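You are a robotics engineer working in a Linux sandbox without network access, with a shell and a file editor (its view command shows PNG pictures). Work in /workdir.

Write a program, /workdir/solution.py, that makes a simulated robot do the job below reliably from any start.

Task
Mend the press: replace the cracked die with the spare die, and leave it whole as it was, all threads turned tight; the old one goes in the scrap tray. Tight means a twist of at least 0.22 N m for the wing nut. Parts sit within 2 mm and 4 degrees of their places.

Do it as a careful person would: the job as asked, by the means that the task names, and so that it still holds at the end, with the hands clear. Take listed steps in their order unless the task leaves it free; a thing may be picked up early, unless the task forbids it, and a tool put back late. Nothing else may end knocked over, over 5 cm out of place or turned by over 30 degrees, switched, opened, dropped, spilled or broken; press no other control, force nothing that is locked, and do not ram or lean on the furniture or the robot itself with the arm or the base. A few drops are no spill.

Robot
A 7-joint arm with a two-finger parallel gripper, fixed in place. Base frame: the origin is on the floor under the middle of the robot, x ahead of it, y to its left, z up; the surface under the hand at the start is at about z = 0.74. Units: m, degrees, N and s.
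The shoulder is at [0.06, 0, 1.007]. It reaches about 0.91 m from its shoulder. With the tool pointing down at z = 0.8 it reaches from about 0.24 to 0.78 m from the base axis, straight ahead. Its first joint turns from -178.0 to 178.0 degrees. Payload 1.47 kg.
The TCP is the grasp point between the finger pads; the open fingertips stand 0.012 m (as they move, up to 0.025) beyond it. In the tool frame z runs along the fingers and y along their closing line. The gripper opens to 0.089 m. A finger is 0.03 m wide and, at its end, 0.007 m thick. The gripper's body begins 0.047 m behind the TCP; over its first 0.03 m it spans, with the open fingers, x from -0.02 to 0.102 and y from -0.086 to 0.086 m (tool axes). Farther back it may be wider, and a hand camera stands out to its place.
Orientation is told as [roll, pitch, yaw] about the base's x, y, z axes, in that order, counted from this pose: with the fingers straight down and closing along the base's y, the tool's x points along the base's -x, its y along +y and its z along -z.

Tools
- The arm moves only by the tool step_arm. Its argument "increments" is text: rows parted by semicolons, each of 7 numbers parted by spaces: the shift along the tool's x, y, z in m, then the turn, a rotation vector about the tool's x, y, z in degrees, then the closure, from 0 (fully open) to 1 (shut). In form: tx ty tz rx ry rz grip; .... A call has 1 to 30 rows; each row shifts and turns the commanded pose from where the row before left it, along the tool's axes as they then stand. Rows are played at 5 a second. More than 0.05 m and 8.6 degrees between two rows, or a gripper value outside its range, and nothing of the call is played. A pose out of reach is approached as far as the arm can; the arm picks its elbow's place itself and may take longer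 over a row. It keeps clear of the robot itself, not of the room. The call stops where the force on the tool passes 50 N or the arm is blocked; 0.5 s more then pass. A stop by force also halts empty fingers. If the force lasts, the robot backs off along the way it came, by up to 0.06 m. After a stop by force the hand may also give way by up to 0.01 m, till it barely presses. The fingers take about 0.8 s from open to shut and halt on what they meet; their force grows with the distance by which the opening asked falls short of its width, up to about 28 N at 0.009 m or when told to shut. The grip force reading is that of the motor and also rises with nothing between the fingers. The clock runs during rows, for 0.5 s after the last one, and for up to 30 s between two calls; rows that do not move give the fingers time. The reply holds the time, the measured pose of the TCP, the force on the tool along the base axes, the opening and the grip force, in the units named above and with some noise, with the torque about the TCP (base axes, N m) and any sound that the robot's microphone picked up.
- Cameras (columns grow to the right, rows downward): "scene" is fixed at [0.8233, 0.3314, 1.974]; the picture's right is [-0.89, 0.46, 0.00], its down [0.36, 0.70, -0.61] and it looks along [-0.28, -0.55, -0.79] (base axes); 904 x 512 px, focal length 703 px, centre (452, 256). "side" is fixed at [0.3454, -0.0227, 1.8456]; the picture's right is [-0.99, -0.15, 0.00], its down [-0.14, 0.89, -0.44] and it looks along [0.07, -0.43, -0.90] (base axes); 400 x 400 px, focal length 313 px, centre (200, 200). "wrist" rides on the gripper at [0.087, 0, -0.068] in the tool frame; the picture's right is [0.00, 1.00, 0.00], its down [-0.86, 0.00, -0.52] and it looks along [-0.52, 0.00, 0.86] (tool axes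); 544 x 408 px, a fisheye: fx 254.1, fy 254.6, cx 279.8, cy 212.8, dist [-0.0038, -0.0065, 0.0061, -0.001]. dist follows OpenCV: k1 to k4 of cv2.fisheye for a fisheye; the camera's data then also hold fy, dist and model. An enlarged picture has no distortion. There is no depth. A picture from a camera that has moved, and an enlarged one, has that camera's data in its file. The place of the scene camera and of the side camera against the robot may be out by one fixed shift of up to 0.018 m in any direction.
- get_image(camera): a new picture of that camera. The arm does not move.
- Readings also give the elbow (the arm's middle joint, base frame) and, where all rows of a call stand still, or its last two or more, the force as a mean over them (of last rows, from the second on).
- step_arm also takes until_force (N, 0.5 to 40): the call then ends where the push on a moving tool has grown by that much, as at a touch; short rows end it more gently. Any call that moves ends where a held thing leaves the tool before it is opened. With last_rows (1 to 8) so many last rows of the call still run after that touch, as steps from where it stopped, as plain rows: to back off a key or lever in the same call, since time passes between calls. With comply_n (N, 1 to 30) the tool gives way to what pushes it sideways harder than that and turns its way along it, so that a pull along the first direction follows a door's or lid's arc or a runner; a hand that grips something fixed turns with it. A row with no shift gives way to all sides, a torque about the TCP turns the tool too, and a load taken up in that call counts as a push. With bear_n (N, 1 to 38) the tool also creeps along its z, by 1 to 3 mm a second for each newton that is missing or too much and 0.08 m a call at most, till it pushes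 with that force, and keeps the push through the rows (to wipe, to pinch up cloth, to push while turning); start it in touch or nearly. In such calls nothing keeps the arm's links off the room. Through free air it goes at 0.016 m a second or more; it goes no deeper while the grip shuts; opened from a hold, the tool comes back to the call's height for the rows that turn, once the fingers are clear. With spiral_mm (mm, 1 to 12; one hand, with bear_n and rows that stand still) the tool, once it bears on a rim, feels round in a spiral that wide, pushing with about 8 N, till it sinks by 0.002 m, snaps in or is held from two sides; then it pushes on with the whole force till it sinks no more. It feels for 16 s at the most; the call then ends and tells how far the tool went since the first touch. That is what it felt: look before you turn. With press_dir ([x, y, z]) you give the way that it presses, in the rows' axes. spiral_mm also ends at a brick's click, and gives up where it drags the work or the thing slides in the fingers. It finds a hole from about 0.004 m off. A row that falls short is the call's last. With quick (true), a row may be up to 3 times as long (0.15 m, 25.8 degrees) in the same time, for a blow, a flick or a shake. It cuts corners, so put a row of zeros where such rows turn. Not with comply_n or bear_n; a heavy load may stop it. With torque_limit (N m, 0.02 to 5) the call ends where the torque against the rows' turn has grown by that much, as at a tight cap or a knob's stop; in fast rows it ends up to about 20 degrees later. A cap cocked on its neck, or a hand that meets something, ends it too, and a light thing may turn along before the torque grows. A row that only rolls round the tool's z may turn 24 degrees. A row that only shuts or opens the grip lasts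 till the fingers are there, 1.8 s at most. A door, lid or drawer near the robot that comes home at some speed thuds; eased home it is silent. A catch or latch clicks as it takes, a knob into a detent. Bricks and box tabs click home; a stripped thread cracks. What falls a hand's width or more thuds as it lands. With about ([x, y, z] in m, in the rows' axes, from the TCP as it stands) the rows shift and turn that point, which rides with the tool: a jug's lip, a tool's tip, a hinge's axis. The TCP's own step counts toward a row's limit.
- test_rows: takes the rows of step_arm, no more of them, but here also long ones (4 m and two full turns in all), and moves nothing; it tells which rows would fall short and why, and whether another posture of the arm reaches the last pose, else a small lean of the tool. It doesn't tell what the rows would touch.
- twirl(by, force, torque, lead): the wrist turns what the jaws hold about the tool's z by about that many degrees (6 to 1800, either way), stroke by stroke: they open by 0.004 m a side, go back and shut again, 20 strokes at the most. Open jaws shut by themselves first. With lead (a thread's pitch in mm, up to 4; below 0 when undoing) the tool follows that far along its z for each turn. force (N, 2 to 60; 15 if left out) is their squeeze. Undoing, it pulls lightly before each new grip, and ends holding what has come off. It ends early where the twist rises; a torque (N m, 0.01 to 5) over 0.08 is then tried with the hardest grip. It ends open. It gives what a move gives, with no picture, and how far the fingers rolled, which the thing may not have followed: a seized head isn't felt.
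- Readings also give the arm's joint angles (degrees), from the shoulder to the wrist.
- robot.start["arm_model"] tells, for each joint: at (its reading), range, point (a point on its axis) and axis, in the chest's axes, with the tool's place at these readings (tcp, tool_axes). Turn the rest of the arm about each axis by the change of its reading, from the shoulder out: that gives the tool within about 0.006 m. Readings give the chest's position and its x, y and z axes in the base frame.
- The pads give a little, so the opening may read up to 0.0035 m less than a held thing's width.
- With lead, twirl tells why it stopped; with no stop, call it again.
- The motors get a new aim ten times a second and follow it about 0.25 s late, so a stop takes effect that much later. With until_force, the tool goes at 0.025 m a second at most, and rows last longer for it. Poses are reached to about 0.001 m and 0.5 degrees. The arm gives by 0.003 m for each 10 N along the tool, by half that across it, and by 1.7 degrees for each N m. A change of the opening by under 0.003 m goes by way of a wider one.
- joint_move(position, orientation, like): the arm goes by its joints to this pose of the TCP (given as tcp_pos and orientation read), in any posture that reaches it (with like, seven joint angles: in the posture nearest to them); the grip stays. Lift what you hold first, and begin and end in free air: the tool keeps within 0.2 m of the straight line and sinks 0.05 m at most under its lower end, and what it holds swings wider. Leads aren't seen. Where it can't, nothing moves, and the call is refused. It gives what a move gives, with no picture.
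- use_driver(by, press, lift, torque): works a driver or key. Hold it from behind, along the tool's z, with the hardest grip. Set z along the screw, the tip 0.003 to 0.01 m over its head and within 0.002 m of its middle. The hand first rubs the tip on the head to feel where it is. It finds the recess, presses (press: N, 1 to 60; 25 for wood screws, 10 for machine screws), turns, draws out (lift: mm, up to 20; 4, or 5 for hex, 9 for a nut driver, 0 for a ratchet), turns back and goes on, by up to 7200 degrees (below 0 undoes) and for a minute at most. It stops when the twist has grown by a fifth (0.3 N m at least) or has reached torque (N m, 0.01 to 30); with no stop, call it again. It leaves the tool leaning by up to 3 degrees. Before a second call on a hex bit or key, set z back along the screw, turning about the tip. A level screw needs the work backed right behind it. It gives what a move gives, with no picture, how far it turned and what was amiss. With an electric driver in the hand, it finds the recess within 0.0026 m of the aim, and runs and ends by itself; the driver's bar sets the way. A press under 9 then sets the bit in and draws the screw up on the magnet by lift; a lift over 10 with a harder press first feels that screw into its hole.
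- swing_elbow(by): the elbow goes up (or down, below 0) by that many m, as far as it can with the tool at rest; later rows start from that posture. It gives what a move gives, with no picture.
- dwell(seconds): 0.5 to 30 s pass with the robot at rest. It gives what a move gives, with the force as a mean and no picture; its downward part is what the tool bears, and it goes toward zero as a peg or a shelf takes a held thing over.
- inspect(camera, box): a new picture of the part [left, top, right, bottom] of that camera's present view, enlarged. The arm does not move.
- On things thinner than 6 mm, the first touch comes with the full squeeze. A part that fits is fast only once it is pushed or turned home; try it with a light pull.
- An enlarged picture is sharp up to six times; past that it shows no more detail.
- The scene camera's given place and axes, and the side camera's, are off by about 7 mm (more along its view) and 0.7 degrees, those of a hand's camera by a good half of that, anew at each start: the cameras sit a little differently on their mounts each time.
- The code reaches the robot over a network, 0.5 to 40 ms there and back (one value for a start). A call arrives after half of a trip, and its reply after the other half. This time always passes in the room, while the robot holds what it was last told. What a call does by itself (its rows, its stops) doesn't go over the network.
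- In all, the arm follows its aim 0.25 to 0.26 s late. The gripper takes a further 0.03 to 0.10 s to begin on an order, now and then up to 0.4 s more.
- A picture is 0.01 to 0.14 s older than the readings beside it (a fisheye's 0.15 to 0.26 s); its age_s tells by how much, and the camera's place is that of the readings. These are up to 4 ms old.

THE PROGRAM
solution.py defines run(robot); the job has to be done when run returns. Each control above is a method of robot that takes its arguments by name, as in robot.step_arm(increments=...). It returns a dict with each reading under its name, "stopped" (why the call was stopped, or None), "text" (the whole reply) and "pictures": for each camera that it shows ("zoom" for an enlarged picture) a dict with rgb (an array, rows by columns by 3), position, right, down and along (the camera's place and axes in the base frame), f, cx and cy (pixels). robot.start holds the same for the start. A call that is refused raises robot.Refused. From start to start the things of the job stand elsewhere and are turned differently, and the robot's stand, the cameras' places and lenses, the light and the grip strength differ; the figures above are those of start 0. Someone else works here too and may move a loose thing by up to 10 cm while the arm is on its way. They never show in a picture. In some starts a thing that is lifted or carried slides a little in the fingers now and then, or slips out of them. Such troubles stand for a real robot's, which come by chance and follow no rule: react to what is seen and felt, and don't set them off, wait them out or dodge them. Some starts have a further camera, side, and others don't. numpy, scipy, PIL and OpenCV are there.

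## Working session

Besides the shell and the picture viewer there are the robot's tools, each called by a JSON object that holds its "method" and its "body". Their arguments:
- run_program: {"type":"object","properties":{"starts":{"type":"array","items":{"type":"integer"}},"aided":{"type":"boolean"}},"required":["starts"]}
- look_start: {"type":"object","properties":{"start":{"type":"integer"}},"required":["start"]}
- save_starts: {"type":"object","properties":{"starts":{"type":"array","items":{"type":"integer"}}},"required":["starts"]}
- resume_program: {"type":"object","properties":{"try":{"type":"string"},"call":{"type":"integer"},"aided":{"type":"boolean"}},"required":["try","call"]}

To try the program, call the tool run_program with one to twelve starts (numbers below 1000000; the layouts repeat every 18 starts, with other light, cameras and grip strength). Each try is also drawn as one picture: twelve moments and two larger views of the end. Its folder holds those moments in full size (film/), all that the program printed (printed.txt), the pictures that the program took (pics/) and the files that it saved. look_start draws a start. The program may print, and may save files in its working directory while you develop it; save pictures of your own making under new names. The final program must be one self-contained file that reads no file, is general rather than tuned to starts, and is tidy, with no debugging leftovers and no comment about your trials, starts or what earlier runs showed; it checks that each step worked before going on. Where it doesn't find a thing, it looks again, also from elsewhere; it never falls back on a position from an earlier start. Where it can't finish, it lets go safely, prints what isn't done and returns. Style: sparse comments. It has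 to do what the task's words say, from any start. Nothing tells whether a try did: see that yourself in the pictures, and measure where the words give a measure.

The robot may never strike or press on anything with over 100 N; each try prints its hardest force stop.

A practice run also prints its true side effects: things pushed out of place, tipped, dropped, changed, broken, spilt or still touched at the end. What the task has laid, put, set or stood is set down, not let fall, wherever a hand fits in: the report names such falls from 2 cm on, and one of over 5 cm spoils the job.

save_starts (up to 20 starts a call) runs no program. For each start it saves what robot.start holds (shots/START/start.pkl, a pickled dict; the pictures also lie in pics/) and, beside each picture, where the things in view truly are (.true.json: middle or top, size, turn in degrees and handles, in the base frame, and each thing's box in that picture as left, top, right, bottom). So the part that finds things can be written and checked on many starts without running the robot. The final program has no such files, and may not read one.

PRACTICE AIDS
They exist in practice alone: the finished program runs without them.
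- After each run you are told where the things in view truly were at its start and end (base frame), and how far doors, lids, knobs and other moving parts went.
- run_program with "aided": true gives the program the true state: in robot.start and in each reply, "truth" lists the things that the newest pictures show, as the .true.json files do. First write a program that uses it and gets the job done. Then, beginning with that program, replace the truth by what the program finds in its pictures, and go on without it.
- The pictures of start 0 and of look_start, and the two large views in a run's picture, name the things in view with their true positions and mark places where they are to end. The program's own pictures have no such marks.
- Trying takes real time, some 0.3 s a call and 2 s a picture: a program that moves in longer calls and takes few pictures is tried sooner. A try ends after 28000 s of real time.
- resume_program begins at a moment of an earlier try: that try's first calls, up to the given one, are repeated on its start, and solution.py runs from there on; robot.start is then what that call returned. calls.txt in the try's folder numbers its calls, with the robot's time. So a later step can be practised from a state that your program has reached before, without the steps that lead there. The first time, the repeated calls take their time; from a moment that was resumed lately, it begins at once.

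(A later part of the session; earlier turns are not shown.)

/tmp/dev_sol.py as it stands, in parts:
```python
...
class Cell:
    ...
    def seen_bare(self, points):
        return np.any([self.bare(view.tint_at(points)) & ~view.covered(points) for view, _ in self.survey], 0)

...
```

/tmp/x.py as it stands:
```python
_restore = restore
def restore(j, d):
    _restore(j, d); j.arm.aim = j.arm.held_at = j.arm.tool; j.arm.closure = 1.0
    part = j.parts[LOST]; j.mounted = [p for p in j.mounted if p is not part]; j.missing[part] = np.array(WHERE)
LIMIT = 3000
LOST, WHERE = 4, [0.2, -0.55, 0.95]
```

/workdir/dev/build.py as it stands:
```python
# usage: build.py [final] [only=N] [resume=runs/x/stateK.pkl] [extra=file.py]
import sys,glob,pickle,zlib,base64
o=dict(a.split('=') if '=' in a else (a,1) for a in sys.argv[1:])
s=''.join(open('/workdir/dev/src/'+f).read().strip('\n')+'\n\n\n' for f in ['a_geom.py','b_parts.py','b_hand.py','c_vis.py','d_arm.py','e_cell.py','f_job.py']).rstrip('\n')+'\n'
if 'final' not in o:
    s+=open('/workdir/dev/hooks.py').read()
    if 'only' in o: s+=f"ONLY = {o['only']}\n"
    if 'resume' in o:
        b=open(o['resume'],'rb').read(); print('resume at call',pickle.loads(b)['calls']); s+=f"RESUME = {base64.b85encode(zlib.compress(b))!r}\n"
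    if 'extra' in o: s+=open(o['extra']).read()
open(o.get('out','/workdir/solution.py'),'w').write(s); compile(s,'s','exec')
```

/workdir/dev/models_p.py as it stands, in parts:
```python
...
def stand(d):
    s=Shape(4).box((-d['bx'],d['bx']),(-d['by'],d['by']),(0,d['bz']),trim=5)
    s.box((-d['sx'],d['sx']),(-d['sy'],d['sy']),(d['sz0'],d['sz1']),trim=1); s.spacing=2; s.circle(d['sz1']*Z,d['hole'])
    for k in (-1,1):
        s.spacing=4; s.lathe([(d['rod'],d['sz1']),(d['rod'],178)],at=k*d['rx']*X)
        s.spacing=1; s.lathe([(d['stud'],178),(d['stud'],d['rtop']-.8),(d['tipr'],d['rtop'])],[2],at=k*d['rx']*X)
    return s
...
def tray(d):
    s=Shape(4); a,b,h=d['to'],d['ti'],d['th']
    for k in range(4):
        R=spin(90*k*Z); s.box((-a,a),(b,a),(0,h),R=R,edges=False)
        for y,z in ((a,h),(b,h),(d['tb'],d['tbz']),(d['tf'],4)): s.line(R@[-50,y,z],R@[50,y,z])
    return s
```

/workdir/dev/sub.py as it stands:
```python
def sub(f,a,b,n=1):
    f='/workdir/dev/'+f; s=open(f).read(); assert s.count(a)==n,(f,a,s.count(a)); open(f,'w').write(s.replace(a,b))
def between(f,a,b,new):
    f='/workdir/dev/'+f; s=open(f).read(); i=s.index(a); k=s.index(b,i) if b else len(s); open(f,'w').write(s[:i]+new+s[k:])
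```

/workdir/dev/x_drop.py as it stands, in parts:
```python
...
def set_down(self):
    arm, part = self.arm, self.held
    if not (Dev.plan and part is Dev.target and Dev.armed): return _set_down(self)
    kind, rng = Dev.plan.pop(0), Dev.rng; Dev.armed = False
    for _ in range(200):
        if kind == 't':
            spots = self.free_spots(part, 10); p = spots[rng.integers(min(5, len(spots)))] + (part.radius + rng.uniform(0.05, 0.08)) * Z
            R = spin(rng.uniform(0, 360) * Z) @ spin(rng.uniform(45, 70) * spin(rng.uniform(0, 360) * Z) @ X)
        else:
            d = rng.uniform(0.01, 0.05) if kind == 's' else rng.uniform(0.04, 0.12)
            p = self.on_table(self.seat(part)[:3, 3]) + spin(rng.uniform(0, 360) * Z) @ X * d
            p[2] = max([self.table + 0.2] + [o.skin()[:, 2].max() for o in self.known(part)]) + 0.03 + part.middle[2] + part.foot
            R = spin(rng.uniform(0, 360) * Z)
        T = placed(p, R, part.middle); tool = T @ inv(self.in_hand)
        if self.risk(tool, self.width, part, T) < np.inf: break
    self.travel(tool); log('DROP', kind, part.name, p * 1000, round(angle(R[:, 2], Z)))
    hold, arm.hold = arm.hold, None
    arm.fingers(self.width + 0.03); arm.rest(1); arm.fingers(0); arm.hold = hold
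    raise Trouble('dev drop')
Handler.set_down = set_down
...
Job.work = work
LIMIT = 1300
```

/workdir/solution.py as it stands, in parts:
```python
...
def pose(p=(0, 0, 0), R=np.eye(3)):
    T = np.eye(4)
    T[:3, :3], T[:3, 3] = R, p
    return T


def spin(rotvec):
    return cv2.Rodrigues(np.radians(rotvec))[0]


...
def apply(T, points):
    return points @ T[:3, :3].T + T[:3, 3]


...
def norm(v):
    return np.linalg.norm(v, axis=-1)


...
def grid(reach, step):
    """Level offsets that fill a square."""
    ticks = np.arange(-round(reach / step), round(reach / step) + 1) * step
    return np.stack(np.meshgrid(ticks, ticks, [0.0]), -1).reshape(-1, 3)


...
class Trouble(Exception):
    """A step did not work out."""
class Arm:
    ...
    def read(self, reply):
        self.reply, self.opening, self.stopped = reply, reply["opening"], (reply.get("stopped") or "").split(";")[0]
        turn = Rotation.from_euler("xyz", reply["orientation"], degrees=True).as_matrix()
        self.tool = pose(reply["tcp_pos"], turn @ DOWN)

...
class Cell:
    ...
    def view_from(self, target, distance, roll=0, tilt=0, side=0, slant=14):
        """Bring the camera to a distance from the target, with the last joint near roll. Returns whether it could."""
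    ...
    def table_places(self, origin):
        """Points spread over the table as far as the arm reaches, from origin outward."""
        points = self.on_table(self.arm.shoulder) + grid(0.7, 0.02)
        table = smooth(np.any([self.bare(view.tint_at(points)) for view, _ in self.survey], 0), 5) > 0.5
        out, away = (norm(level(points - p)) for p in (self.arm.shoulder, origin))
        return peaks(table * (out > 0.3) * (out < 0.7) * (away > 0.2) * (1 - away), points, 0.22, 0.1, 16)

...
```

```bash
cd /workdir; cat dev/layouts.py | cut -c1-300; python3 - <<'EOF'
exec(open('/workdir/dev/sub.py').read())
sub('x_drop.py','''        else:
            d = rng''','''        elif kind == 'f':
            far = [q for q in self.table_places(self.stand.pose[:3, 3]) if 0.42 < norm(q - self.stand.pose[:3, 3]) < 0.62 and self.seen_bare(q + grid(0.09, 0.01)).mean() > 0.97]
            p = far[rng.integers(len(far))] + rng.uniform(-0.05, 0.05, 3) * [1, 1, 0] + (part.radius + 0.015) * Z
            R = spin(rng.uniform(0, 360) * Z) @ spin(rng.uniform(40, 65) * spin(rng.uniform(0, 360) * Z) @ X)
        elif kind == 'y':
            p = apply(self.tray.pose, rng.uniform(-0.07, 0.07, 3) * [1, 1, 0] + (0.06 + part.radius + rng.uniform(0, 0.08)) * Z)
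            R = spin(rng.uniform(0, 360) * Z) @ spin(rng.uniform(0, 15) * spin(rng.uniform(0, 360) * Z) @ X)
        else:
            d = rng''')
sub('x_drop.py','''    raise Trouble('dev drop')''','''    if kind == 'f':
        arm.hold = None; self.view_from(self.stand.pose[:3, 3], 0.45); arm.hold = hold
    raise Trouble('dev drop')''')
sub('x_drop.py','LIMIT = 1300','LIMIT = 1700')
EOF
(cat dev/layouts.py dev/x_drop.py; echo "SEED = 41
PLAN = {4: (2, 'yyf'), 5: (7, 'yyf'), 6: (4, 'fy'), 7: (3, 'yyy'), 8: (4, 'sp'), 9: (5, 'sp'), 10: (7, 'spp'), 11: (2, 'ppf'), 12: (6, 'ssp'), 13: (3, 'spp'), 14: (4, 'pp'), 15: (5, 'yp')}") > /tmp/x.py; python3 dev/build.py extra=/tmp/x.py
```

```text
LAYOUTS = {0: [0.519, -0.54], 1: [0.618, -0.457], 2: [0.487, -0.262], 3: [0.467, -0.307], 4: [0.51, -0.311], 5: [0.692, -0.288], 6: [0.493, -0.294], 7: [0.442, 0.239], 8: [0.403, -0.351], 9: [0.432, -0.158], 10: [0.663, -0.32], 11: [0.534, -0.37], 12: [0.626, -0.361], 13: [0.582, -0.272], 14: [0.517
def layout():
    t = [x for x in Dev.truth if x['name'] == 'spare die'][0]
    return min(LAYOUTS, key=lambda n: norm(np.array(LAYOUTS[n]) - t['centre'][:2]))
```

{"method": "run_program", "body": {"starts": [274,275], "aided": true}}

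```text
start 274: the program ran to its end; ended at 240 s after 146 calls; force stops 0; side effects: none; picture: runs/041_start274/film.png
truly, at the start (base frame, m): spare die middle [0.51, -0.311, 0.751], turned -116.0 degrees; brass barrel middle [0.368, -0.446, 0.862], turned -135.0 degrees; press bridge middle [0.368, -0.446, 0.936], turned -135.0 degrees; wing nut middle [0.41, -0.403, 0.929], turned -135.0 degrees; wing nut middle [0.325, -0.488, 0.929], turned -135.0 degrees; cracked die middle [0.368, -0.446, 0.815], turned -135.0 degrees; scrap tray top [0.208, -0.598, 0.744], turned -135.0 degrees; press stand middle [0.368, -0.446, 0.836], turned -135.0 degrees
truly, at the end (base frame, m): spare die middle [0.247, -0.336, 0.751], turned -30.0 degrees; brass barrel middle [0.368, -0.446, 0.862], turned -135.0 degrees; press bridge middle [0.368, -0.446, 0.936], turned -135.0 degrees; wing nut middle [0.41, -0.403, 0.929], turned -135.0 degrees; wing nut middle [0.325, -0.488, 0.929], turned -135.0 degrees; cracked die middle [0.368, -0.446, 0.815], turned -135.0 degrees; scrap tray top [0.21, -0.596, 0.744], turned -135.0 degrees; press stand middle [0.368, -0.446, 0.836], turned -135.0 degrees; scrap tray middle [0.21, -0.596, 0.755], turned -135.0 degrees
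FAILED step 10 Abort('plan done') 146 240.4

start 275: the program ran to its end; ended at 743 s after 369 calls; force stops 0; side effects: none; picture: runs/041_start275/film.png
truly, at the start (base frame, m): spare die middle [0.692, -0.288, 0.751], turned 108.0 degrees; brass barrel middle [0.474, -0.41, 0.862], turned -135.0 degrees; press bridge middle [0.474, -0.41, 0.936], turned -135.0 degrees; wing nut middle [0.516, -0.368, 0.929], turned -135.0 degrees; wing nut middle [0.431, -0.453, 0.929], turned -135.0 degrees; scrap tray top [0.315, -0.562, 0.744], turned -135.0 degrees; scrap tray middle [0.315, -0.562, 0.755], turned -135.0 degrees
truly, at the end (base frame, m): spare die middle [0.692, -0.288, 0.751], turned 108.0 degrees; brass barrel middle [0.474, -0.41, 0.862], turned -135.0 degrees; press bridge middle [0.474, -0.41, 0.937], turned -135.0 degrees; wing nut middle [0.353, -0.3, 0.751], turned -60.0 degrees; wing nut middle [0.431, -0.452, 0.929], turned -135.0 degrees; cracked die middle [0.474, -0.41, 0.815], turned -135.0 degrees; scrap tray top [0.312, -0.557, 0.744], turned -135.0 degrees; press stand middle [0.474, -0.41, 0.836], turned -135.0 degrees; scrap tray middle [0.312, -0.557, 0.755], turned -135.0 degrees
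FAILED step 13 Abort('plan done') 369 742.5
```

```bash
cd /workdir; ls dev dev/src; wc -l dev/src/*; cat dev/dr.sh
```

```text
dev:
aided.py
aided2.py
bench.py
bench_mk.py
build.py
cand_031.py
cand_035.py
cand_036.py
dims.py
dr.sh
drift.py
env.py
falls.py
good_030.py
hooks.py
lat.py
layouts.py
lg.sh
lib0.py
m2.py
models_p.py
mont.py
plansim.py
planwhy.py
pp.sh
pshow.py
slipstat.py
src
src_036
sub.py
sw.sh
t1.py
t2.py
t3.py
t4.py
t5.py
t6.py
t7.py
tools.py
why.py
x_after.py
x_drop.py
x_res.py
x_sweep.py

dev/src:
a_geom.py
b_hand.py
b_parts.py
c_vis.py
d_arm.py
e_cell.py
f_job.py
  194 dev/src/a_geom.py
   71 dev/src/b_hand.py
   64 dev/src/b_parts.py
  191 dev/src/c_vis.py
  173 dev/src/d_arm.py
  377 dev/src/e_cell.py
  574 dev/src/f_job.py
 1644 total
#!/bin/bash
# dr.sh run : one line per drop
python3 - "$1" <<'PY'
import re,sys
out=[]
for l in open(f'/workdir/runs/{sys.argv[1]}/log.txt'):
    m=re.match(r'\[(\d+) \d+\] (\S+) (.*)',l)
    if not m: continue
    c,k,r=m.groups()
    if k=='DROP': out.append(f'\n  @{c} {r[0]}:')
    elif k=='recognise' and out: out.append('r'+re.search(r'\] ([\d.]+) tilt',r).group(1))
    elif k=='find' and out:
        p=re.search(r'\[(.*?)\]',r).group(1).split(); e=re.search(r'err \[(.*?)\].*truetilt (\S+)',r); t=re.search(r'tilt (\S+)',r).group(1)
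        out.append(f"F(z{float(p[2])-740:.0f} t{float(t):.0f}" + (f"/{e.group(2)} e{sum(float(x)**2 for x in e.group(1).split())**.5:.1f})" if e else ')'))
    elif k=='choose' and out:
        g=re.search(r"'lean', (\d+).*, (\d+)\) \(",r); out.append('none' if not g else f'g{g.group(1)}>{g.group(2)}')
    elif k=='TROUBLE' and out and 'dev drop' not in r: out.append(f'T@{c}['+' '.join(r.split('<')[1].split()[-2:])+']')
print(sys.argv[1],' '.join(out))
PY
```

```bash
cd /workdir; dev/dr.sh 041_start274 2>&1 | tail -60; dev/dr.sh 041_start275 2>&1 | tail -60; cat /tmp/x.py | tail -120
```

```text
041_start274 
  @52 y: r0.89 F(z15 t1/0 e0.7) g1>1 g0>0 g0>0 T@105[travel jump] r0.88 F(z11 t0/0 e1.1) g0>0 T@134[set_down travel] g0>0
041_start275 
  @113 y: r0.68 F(z11 t0/0 e1.1) g10>0 
  @152 y: r0.71 F(z11 t123/124 e1.6) g10>123 g11>90 T@205[confirm lose] r0.73 F(z9 t89/90 e0.7) g40>89 g40>8 g0>0 
  @260 f: r0.24 r0.18 r0.39 r0.25 r0 r0.71 F(z9 t91/90 e0.5) g50>91 g49>8

LAYOUTS = {0: [0.519, -0.54], 1: [0.618, -0.457], 2: [0.487, -0.262], 3: [0.467, -0.307], 4: [0.51, -0.311], 5: [0.692, -0.288], 6: [0.493, -0.294], 7: [0.442, 0.239], 8: [0.403, -0.351], 9: [0.432, -0.158], 10: [0.663, -0.32], 11: [0.534, -0.37], 12: [0.626, -0.361], 13: [0.582, -0.272], 14: [0.517, -0.319], 15: [0.165, -0.377], 16: [0.438, -0.119], 17: [0.282, -0.371]}
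def layout():
    t = [x for x in Dev.truth if x['name'] == 'spare die'][0]
    return min(LAYOUTS, key=lambda n: norm(np.array(LAYOUTS[n]) - t['centre'][:2]))
# deliberate drops (dev only). PLAN: layout -> (part index, kinds)
Dev.plan = None
_set_down = Handler.set_down
def set_down(self):
    arm, part = self.arm, self.held
    if not (Dev.plan and part is Dev.target and Dev.armed): return _set_down(self)
    kind, rng = Dev.plan.pop(0), Dev.rng; Dev.armed = False
    for _ in range(200):
        if kind == 't':
            spots = self.free_spots(part, 10); p = spots[rng.integers(min(5, len(spots)))] + (part.radius + rng.uniform(0.05, 0.08)) * Z
            R = spin(rng.uniform(0, 360) * Z) @ spin(rng.uniform(45, 70) * spin(rng.uniform(0, 360) * Z) @ X)
        elif kind == 'f':
            far = [q for q in self.table_places(self.stand.pose[:3, 3]) if 0.42 < norm(q - self.stand.pose[:3, 3]) < 0.62 and self.seen_bare(q + grid(0.09, 0.01)).mean() > 0.97]
            p = far[rng.integers(len(far))] + rng.uniform(-0.05, 0.05, 3) * [1, 1, 0] + (part.radius + 0.015) * Z
            R = spin(rng.uniform(0, 360) * Z) @ spin(rng.uniform(40, 65) * spin(rng.uniform(0, 360) * Z) @ X)
        elif kind == 'y':
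            p = apply(self.tray.pose, rng.uniform(-0.07, 0.07, 3) * [1, 1, 0] + (0.06 + part.radius + rng.uniform(0, 0.08)) * Z)
            R = spin(rng.uniform(0, 360) * Z) @ spin(rng.uniform(0, 15) * spin(rng.uniform(0, 360) * Z) @ X)
        else:
            d = rng.uniform(0.01, 0.05) if kind == 's' else rng.uniform(0.04, 0.12)
            p = self.on_table(self.seat(part)[:3, 3]) + spin(rng.uniform(0, 360) * Z) @ X * d
            p[2] = max([self.table + 0.2] + [o.skin()[:, 2].max() for o in self.known(part)]) + 0.03 + part.middle[2] + part.foot
            R = spin(rng.uniform(0, 360) * Z)
        T = placed(p, R, part.middle); tool = T @ inv(self.in_hand)
        if self.risk(tool, self.width, part, T) < np.inf: break
    self.travel(tool); log('DROP', kind, part.name, p * 1000, round(angle(R[:, 2], Z)))
    hold, arm.hold = arm.hold, None
    arm.fingers(self.width + 0.03); arm.rest(1); arm.fingers(0); arm.hold = hold
    if kind == 'f':
        arm.hold = None; self.view_from(self.stand.pose[:3, 3], 0.45); arm.hold = hold
    raise Trouble('dev drop')
Handler.set_down = set_down
_next2 = _next
def _next(self):
    s = _next2(self)
    if Dev.plan is None and Dev.step == 3:
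        n = layout(); i, kinds = PLAN[n]; Dev.target, Dev.plan, Dev.rng, Dev.armed = self.parts[i], list(kinds), np.random.default_rng(n + SEED), True; log('LAYOUT', n)
    if Dev.plan is not None and not self.held and not self.missing:
        t = Dev.target
        if t not in self.mounted and (self.stands(t) or t is self.cracked and self.scrapped):
            if not Dev.plan: raise Abort('plan done')
            Dev.armed = True; self.scrapped = False
            return self.clear_away, t
    return s
def work(self):
    while (step := self.next_step()):
        if not self.attempt(*step): any(self.attempt(self.recover) for _ in range(2))
Job.work = work
LIMIT = 1700
SEED = 41
PLAN = {4: (2, 'yyf'), 5: (7, 'yyf'), 6: (4, 'fy'), 7: (3, 'yyy'), 8: (4, 'sp'), 9: (5, 'sp'), 10: (7, 'spp'), 11: (2, 'ppf'), 12: (6, 'ssp'), 13: (3, 'spp'), 14: (4, 'pp'), 15: (5, 'yp')}
```

```bash
cd /workdir; cat dev/src/e_cell.py
```

```text
# ------------------------------------------------------------ the work place

TABLE_HEIGHT, TRAY_FLOOR = 0.74, 0.004
SEEN = 0.5

# How far a fit may stray: shifts in mm, then turns in degrees.
STANDING = (6, 6, 0.03, 0.03, 0.03, 8)
LOOSE = (8, 8, 8, 10, 10, 10)
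LYING = (6, 6, 1, 3, 3, 8)
FIRM = (0.3, 0.3, 0.02, 0.03, 0.03, 0.5)
SLID = (4, 1, 4, 2, 8, 4)


def peaks(values, points, apart, least, count):
    """The points with the highest values, kept apart from each other."""
    found = []
    while len(found) < count and values.max(initial=least) > least:
        found.append(points[values.argmax()])
        values = values * (norm(points - found[-1]) > apart)
    return found


def clearance(points, others):
    """How far each point lies from the nearest of some (shape, pose) pairs."""
    return np.min([np.ones(len(points)), *(shape.distance(apply(inv(T), points)) for shape, T in others)], 0)


def smooth(values, cells):
    side = round(len(values) ** 0.5)
    return cv2.blur(np.float32(values).reshape(side, side), (cells, cells)).ravel()


class Cell:
    """Knows where things are, and looks for them."""

    def __init__(self, robot):
        self.robot, self.arm, self.table = robot, Arm(robot), TABLE_HEIGHT
        die, nut = die_shape(), nut_shape()
        self.stand = Part("press", stand_shape(), 180, tan=np.inf)
        self.tray = Part("scrap tray", tray_shape(), 90, tan=np.inf)
        holds = [(7, None, 46, (9, 3.8)), (3, Z, 22, (5, -5))]
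        self.cracked, self.spare = (Part(f"{kind} die", die, 60, holds, (0, 0, SHELF_Z), 8)
                                    for kind in ("cracked", "spare"))
        holds = [(84, None, 51, (18, 8)), (58, None, 48, (12,))]
        self.barrel = Part("barrel", barrel_shape(), 0, holds, (0, 0, BARREL_Z), 8)
        holds = [(70, X, 18, (9, 5)), (6, Y, 30, (6,)), (-13, None, 40.6, (6,))]
        self.bridge = Part("bridge", bridge_shape(), 180, holds, (0, 0, BRIDGE_Z), 25, tan=60)
        holds = [(18, Y, 4, (3.5,)), (12.5, X, 38.5, (5, 3.5, 2.7, 2)), (10.8, Z, 21.6, (5, 3))]
        self.nuts = [Part(name, nut, 180, holds, (x, 0, NUT_Z), 13)
                     for name, x in (("first wing nut", -STUD_X), ("second wing nut", STUD_X))]
        self.mounted = [self.cracked, self.barrel, self.bridge, *self.nuts]
        self.parts = [self.stand, self.tray, self.spare, *self.mounted]
        self.missing = {part: None for part in self.parts[:3]}  # with the place where each was lost
        self.held = self.in_hand = self.wood = None
        self.survey, self.hemmed_in = [], None

    def known(self, *but):
        hidden = [*but, *self.missing, *(self.mounted if self.stand in self.missing else [])]
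        return [part for part in self.parts if part not in hidden]

    def others(self, *but):
        return [(part.shape, part.pose) for part in self.known(*but)]

    def seat(self, part):
        return self.stand.pose @ part.seat

    def on_table(self, p):
        return level(p) + self.table * Z

    def stands(self, part):
        return angle(part.pose[:3, 2], Z) < 5 and abs(part.pose[2, 3] - part.foot - self.table) < 0.003

    def move_press(self, T):
        for part in (*self.mounted, self.stand):
            part.pose = T @ inv(self.stand.pose) @ part.pose

    def close_to(self, goal):
        aim = self.arm.aim
        return alike(aim, shifted(goal, (aim[2, 3] - goal[2, 3]) * Z), 0.02, 12)

    def travel(self, goal):
        """Go to a tool pose, over the top of everything unless it is close by."""
        arm = self.arm
        if not self.close_to(goal):
            top = max([self.table + 0.2] + [part.skin()[:, 2].max() for part in self.known(self.held)])
            load = np.vstack([hand_shape(0, True).skin, *([self.held.skin(self.in_hand)] if self.held else [])])
            below = max(-(load @ T[2, :3]).min() for T in (arm.aim, goal))
            start, end = (arm.above(T, top + below + 0.03) for T in (arm.aim, goal))
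            if end is None:
                raise Trouble("a place is out of reach")
            if start is not None and start[2, 3] > arm.aim[2, 3] + MM:
                arm.move(start)
            arm.jump(end)
        arm.move(goal, rest=1)

    def view_from(self, target, distance, roll=0, tilt=0, side=0, slant=14):
        """Bring the camera to a distance from the target, with the last joint near roll. Returns whether it could."""
        arm = self.arm
        R = spin((heading(target - arm.shoulder) + 180 - roll) * Z) @ DOWN @ spin(tilt * Y)
        eye = target - distance * R @ spin(-slant * Y) @ Z + side * R[:, 1]
        goal = arm.above(placed(eye, R, arm.mount[:3, 3]), self.table + 0.3)
        if goal is not None:
            self.travel(goal)
        return goal is not None

    def look_at(self, *parts, margin=0.01):
        if self.held:
            self.held.pose = self.arm.tool @ self.in_hand
        points = np.vstack([part.skin()[::3] for part in parts])
        return self.arm.look(np.vstack([points + margin * way for way in (X, -X, Y, -Y)]))

    # The press and the camera's mount

    def green_spots(self, views):
        points = self.on_table(self.arm.shoulder) + 0.03 * Z + grid(0.8, 0.01)
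        green = sum((view.tint_at(points)[:, :2].sum(1) < -0.5) & ~view.covered(points) for view in views)
        return peaks(smooth(green, 13) * (norm(level(points - self.arm.shoulder)) < 0.8), points, 0.12, 0.15, 3)

    def press_guesses(self):
        arm, start = self.arm, self.robot.start["pictures"]
        yield from self.green_spots([arm.wide] + [View(start[name]) for name in start if name != "wrist"])
        first = heading(arm.wide.tool[:3, 3] - arm.shoulder)
        for way in np.clip(first + np.array([0, 45, -45, 90, -90, 135]), -110, 110):
            self.view_from(self.on_table(arm.shoulder) + spin(way * Z) @ X * 0.5, 0.5)
            yield from self.green_spots([arm.look()])

    def find_press(self, stand):
        press = Shape()
        for part in (stand, *self.mounted):
            if part not in self.nuts:
                press.add(part.shape, part.seat)
        for guess in self.press_guesses():
            self.view_from(self.on_table(guess), 0.45)
            view = self.arm.look()
            starts = [pose(self.on_table(guess), spin(yaw * Z)) for yaw in range(0, 180, 5)]
            T, score = search(view, press, starts, grid(0.07, 0.004), 0.004, (10, 10, 10, 0.5, 0.5, 5))
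            if score > 0.35 and self.calibrate(press, upright(stand.like(T)), view):
                return
        raise Trouble("the press was not found")

    def calibrate(self, press, T, first):
        """Fit the press in views from all round; the first time, fit the mount of the camera with it."""
        arm, wide, close = self.arm, [first], []
        for roll, tilt, side in ((-120, 0, 0.04), (0, 25, -0.04), (120, 0, -0.03)):
            self.view_from(T[:3, 3] + 0.12 * Z, 0.29, roll, tilt, side, 26)
            wide.append(arm.look())
            close.append(arm.look(apply(T, press.skin)))
        spread, mount_spread = (20, 20, 20, 0.03, 0.03, 5), (8, 8, 8, 0.6, 0.6, 0.6)
        if self.survey:
            T, spread, mount_spread = upright(T, self.table), STANDING, None
        T, _ = fit(wide, press, T, spread, reaches=(14, 9, 6, 3), mount_spread=mount_spread)
        for view in close:
            view.camera = view.tool @ inv(first.tool) @ first.camera
        T, score = fit(close, press, T, spread, reaches=(6, 4, 2.5, 2), mount_spread=mount_spread)
        if score < 0.55:
            return False
        arm.mount, self.table = inv(close[0].tool) @ close[0].camera, T[2, 3]
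        self.move_press(upright(T))
        del self.missing[self.stand]
        if not self.survey:
            self.feel_height()
        for view in wide:
            view.camera = view.tool @ arm.mount
        ring = self.stand.pose[:3, 3] + grid(0.22, 0.01)
        self.wood = np.median(np.vstack([view.tint_at(ring[~view.covered(ring, self.others())]) for view in wide]), 0)
        for view in wide:
            self.remember(view)
        return True

    def feel_height(self):
        """Touch the top of the bridge, as the camera judges heights less well than the rest."""
        arm, top = self.arm, apply(self.stand.pose, PRESS_TOP * Z)
        goal = pose(top + tip_length(0) * Z, spin((heading(top - arm.shoulder) + 180) * Z) @ DOWN)
        arm.fingers(0)
        self.travel(shifted(goal, 0.012 * Z))
        error = (arm.tool[2, 3] - goal[2, 3]) * Z if arm.feel(shifted(goal, -0.008 * Z), 2) else 0 * Z
        arm.move(shifted(goal, 0.02 * Z))
        arm.mount, self.table = shifted(arm.mount, -error), self.table + error[2]
        self.move_press(shifted(self.stand.pose, error))

    # Free room

    def bare(self, tint):
        off = tint - self.wood
        return np.all((off > [-0.045, -0.18, -0.7]) & (off < [0.045, 0.3, 0.5]), -1)

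    def remember(self, view):
        """Keep a wide view with the pixels whose rays are free down to the table or a known thing."""
        free = self.bare(view.tint) | view.outlines(part.skin() for part in self.known())
        self.survey.append((view, cv2.medianBlur(np.uint8(free), 7) > 0))

    def unseen(self, points):
        """Which points no view has shown to be free air."""
        unseen = np.ones(len(points), bool)
        for view, free in self.survey:
            pixels = view.pixels(points)
            unseen &= ~free[pixels[:, 1], pixels[:, 0]] | (pixels % (view.size - 1) == 0).any(1)
        return unseen

    def skyline(self, points):
        """The height of what stands under each point or within 2 cm of it."""
        def cells(p):
            return tuple(np.clip(np.rint(p[..., k] / 0.005).astype(int) + 200, 0, 400) for k in (0, 1))

        things = np.vstack([part.skin() for part in self.known(self.held)])
        heights = np.full((401, 401), self.table)
        np.maximum.at(heights, cells(things), things[:, 2])
        return cv2.dilate(heights, cv2.getStructuringElement(cv2.MORPH_ELLIPSE, (9, 9)))[cells(points)]

    def seen_bare(self, points):
        return np.any([self.bare(view.tint_at(points)) & ~view.covered(points) for view, _ in self.survey], 0)

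    def table_places(self, origin):
        """Points spread over the table as far as the arm reaches, from origin outward."""
        points = self.on_table(self.arm.shoulder) + grid(0.72, 0.02)
        out, away = (norm(level(points - p)) for p in (self.arm.shoulder, origin))
        usable = (smooth(self.seen_bare(points), 5) > 0.6) & (out > 0.3) & (out < 0.72) & (away > 0.18)
        return peaks(usable * (2 - away), points, 0.18, 0, 16)

    def free_spots(self, part, count):
        """Places on the table near the press that leave room round the part."""
        points = self.on_table(self.stand.pose[:3, 3]) + grid(0.45, 0.01)
        table, gap = self.seen_bare(points), np.ones(len(points))
        for other in self.known(part):
            outline = cv2.convexHull(np.float32(other.skin()[:, :2] / MM))
            away = -np.array([cv2.pointPolygonTest(outline, tuple(p / MM), True) for p in points[:, :2]]) * MM
            table |= away < 0.03
            berth = 0.03 * (other in (self.stand, self.tray, self.spare)) + 0.07 * (other is self.hemmed_in)
            gap = np.minimum(gap, away - berth)
        side = round(len(points) ** 0.5)
        mask = np.uint8(smooth(table, 5) > 0.6).reshape(side, side)
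        edge = cv2.distanceTransform(mask, cv2.DIST_L2, 5).ravel() * 0.01
        size, out = norm(level(part.shape.skin)).max(), norm(level(points - self.arm.shoulder))
        worth = (1 - norm(level(points - self.stand.pose[:3, 3])) - 3 * np.maximum(0.05 + size - gap, 0)
                 - 2 * np.maximum(0.09 + size - edge, 0) - 2 * np.maximum(np.abs(out - 0.48) - 0.1, 0))
        usable = (np.minimum(gap, edge) > size + 0.01) & (out > 0.32) & (out < 0.66)
        return peaks(worth * usable, points, 0.04, 0, count)

    # Single things

    def sight(self, part, view=None, spread=STANDING):
        """Measure a thing close to where it should be. Returns whether it is there."""
        view, others = view or self.look_at(part), self.others(part)
        T, score = fit([view], part.shape, part.pose, spread, others)
        if score < 0.62:
            yaws = np.arange(0, part.symmetry or 1, 6) if part in self.nuts else np.arange(-18, 19, 3)
            starts = [placed(part.centre(), spin(yaw * Z) @ part.pose[:3, :3], part.middle) for yaw in yaws]
            T, score = max((T, score), search(view, part.shape, starts, grid(0.012, 0.001), 0.0015, spread, others),
                           key=lambda pair: pair[1])
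        if score > SEEN and part is self.stand:
            self.move_press(upright(T, self.table))
        elif score > SEEN:
            part.pose = part.like(T)
        return score > SEEN

    def confirm(self, part, spread=STANDING):
        """Sight a thing from here, or else from other sides; if it is not there, it counts as missing."""
        if not self.sight(part, spread=spread):
            if not any(self.sight(part, view, spread) for view in self.close_views(part, part.centre(), (-70, 70))):
                self.lose(part)

    def lose(self, part):
        self.missing[self.stand if part in self.mounted else part] = part.centre()
        raise Trouble(f"the {part.name} is not where it should be")

    def sight_held(self, view):
        """Measure how the held part sits in the fingers. The further it seems to have slid, the more proof is asked."""
        part, axes = self.held, view.tool[:3, :3]
        others, start = self.others(part), view.tool @ self.in_hand
        fits = [(*fit([view], part.shape, start, FIRM, others, axes=axes), 0),
                (*fit([view], part.shape, start, SLID, others, (14, 8, 5, 3, 2), axes), 0.06)]
        if max(score for _, score, _ in fits) < 0.6:
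            pads = apply(view.tool, 0.016 * Z)
            starts = [placed(pads, spin(a * axes[:, 1]), pads) @ start for a in range(-32, 33, 4)]
            offsets = grid(0.012, 0.001)[:, [0, 2, 1]] @ axes.T
            fits.append((*search(view, part.shape, starts, offsets, 0.0015, SLID, others, axes), 0.15))
        T, score, _ = max(fits, key=lambda found: found[1] - found[2])
        if score > 0.4:
            part.pose = part.like(T)
            self.in_hand = inv(view.tool) @ part.pose
        return score > 0.4

    def blobs(self, part, view, layers):
        """For the points of some level grids, how much something new and of the part's size stands out there."""
        off, bare = view.tint - self.wood, self.bare(view.tint)
        known = view.outlines(other.skin() for other in self.known(part))
        tan = view.outlines(apply(other.pose, other.tan) for other in self.known(part))
        red, yellow, pale = off[..., 0] > 0.3, (off[..., 0] < -0.08) & (off[..., 1] > -0.15), off[..., 1] < -0.1
        sharp = cv2.dilate(norm(np.dstack(view.slopes)), np.ones((17, 17))) > 1 + 0.7 * pale  # glare has soft edges
        odd = red & ~known if part is self.tray else np.where(known, yellow & ~tan, ~bare & sharp & ~red)
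        room = (bare | known | red) & ~odd
        cells = 31 if part is self.tray else min(2 * int(part.radius / 0.005) + 1, 15)
        found = []
        for points in layers:
            u, v = view.pixels(points).T
            ring = (9 * smooth(room[v, u], 3 * cells) - smooth(room[v, u], cells)) / 8
            found.append(smooth(odd[v, u], cells) * ring ** 2)
        return np.concatenate(found)

    def likely_places(self, part, views, around, reach):
        """Where the part may rest, on the table or on another thing; the likeliest first."""
        heights = np.arange(0.012, 0.02 if part is self.tray else 0.24, 0.012)
        layers = [self.on_table(around) + height * Z + grid(0.42, 0.004) for height in heights]
        blobs = np.array([self.blobs(part, view, layers) for view in views])
        some = blobs.max(0) > 0.12
        points, blobs = np.vstack(layers)[some], blobs[:, some]
        gap = np.minimum(points[:, 2] - self.table, clearance(points, self.others(part)))
        borne = (gap > 0) & (gap < 0.6 * part.radius + 0.006)
        points, blobs = points[borne], blobs[:, borne]
        seen = ~np.array([view.covered(points, self.others(part)) for view in views])
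        weight = (np.sqrt(np.maximum(blobs, 0)) * seen).sum(0) / (seen.sum(0) + 1)
        weight /= 1 + 0.5 * (norm(level(points - around)) / reach) ** 3
        return peaks(weight, points, 0.02 + part.radius, 0.12, 3)

    def close_views(self, part, p, rolls=(-120, 0, 120)):
        for roll in rolls:
            if self.view_from(p, 0.3, roll, slant=22):
                yield self.arm.look(p + (part.radius + 0.03) * np.vstack([np.eye(3), -np.eye(3)]))

    def may_rest(self, part, T, views):
        """Whether the part could be at this pose: borne by something, in plain view, and not mistaken for its twin."""
        skin, others = part.skin(T), self.others(part)
        height = skin[:, 2].min() - self.table
        twin = any(other.shape is part.shape and norm(other.centre() - part.centre(T)) < 0.01
                   for other in self.known(part))
        return (height > -0.004 and min(height, clearance(skin, others).min()) < 0.005 and not twin
                and np.mean([view.covered(skin, others) for view in views]) < 0.65)

    def recognise(self, part, p, views):
        """The pose that fits best round a place, with its score. Upright on the table is tried first."""
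        others, step, reach = self.others(part), part.radius / 8, 0.012 + 0.6 * part.radius
        views = sorted(views, key=lambda view: view.covered(p + grid(part.radius, step), others).mean())
        low, best = p[2] < self.table + 1.2 * part.radius, (part.pose, 0)
        rounds = [([0], 5, step / 2, STANDING, 8)] if low else []
        if part.holds:
            rounds.append((range(0, 181, 15), 15, step, LOOSE, 60))
        for tilts, turn, pitch, spread, tries in rounds if len(views) > 1 else ():
            starts = [part.resting(self.on_table(p), R) if low else placed(p, R, part.middle)
                      for R in part.attitudes(tilts, turn)]
            found = locate(views, part.shape, starts, grid(reach, pitch), pitch, spread, others, tries)
            resting = [pair for pair in found if self.may_rest(part, pair[0], views)]
            best = max([best, *resting], key=lambda pair: pair[1])
            if best[1] > 0.7:
                break
        return best

    def guesses(self, part):
        """Places to try for a missing thing: first where it was lost, then all over the table."""
        press, lost, seat = self.stand.pose[:3, 3], self.missing[part], part.centre(self.seat(part))
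        if lost is None:
            targets = self.table_places(press)
            yield from self.likely_places(part, [view for view, _ in self.survey], press, 0.35)
        else:
            targets = [lost, press, *self.table_places(lost)]
            if part.holds and norm(level(lost - seat)) < 0.02:
                yield seat + 0.4 * part.entry * Z
        for target in targets:
            views = [self.arm.look() for roll in (-120, 0, 120) if self.view_from(self.on_table(target), 0.42, roll)]
            if views:
                yield from self.likely_places(part, views, target, 0.15)

    def find(self, part):
        tried = []
        for p in self.guesses(part):
            if all(norm(p - before) > 0.015 for before in tried):
                tried.append(p)
                T, score = self.recognise(part, p, self.close_views(part, p))
                if score > SEEN:
                    part.pose = part.like(T)
                    if self.stands(part):
                        part.pose = upright(part.pose, self.table + part.foot)
                    elif part.skin()[:, 2].min() < self.table + 0.002:
                        part.pose = part.resting(self.on_table(part.centre()), part.pose[:3, :3])
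                    del self.missing[part]
                    return self.remember(self.arm.look())
        raise Trouble(f"the {part.name} was not found")
```

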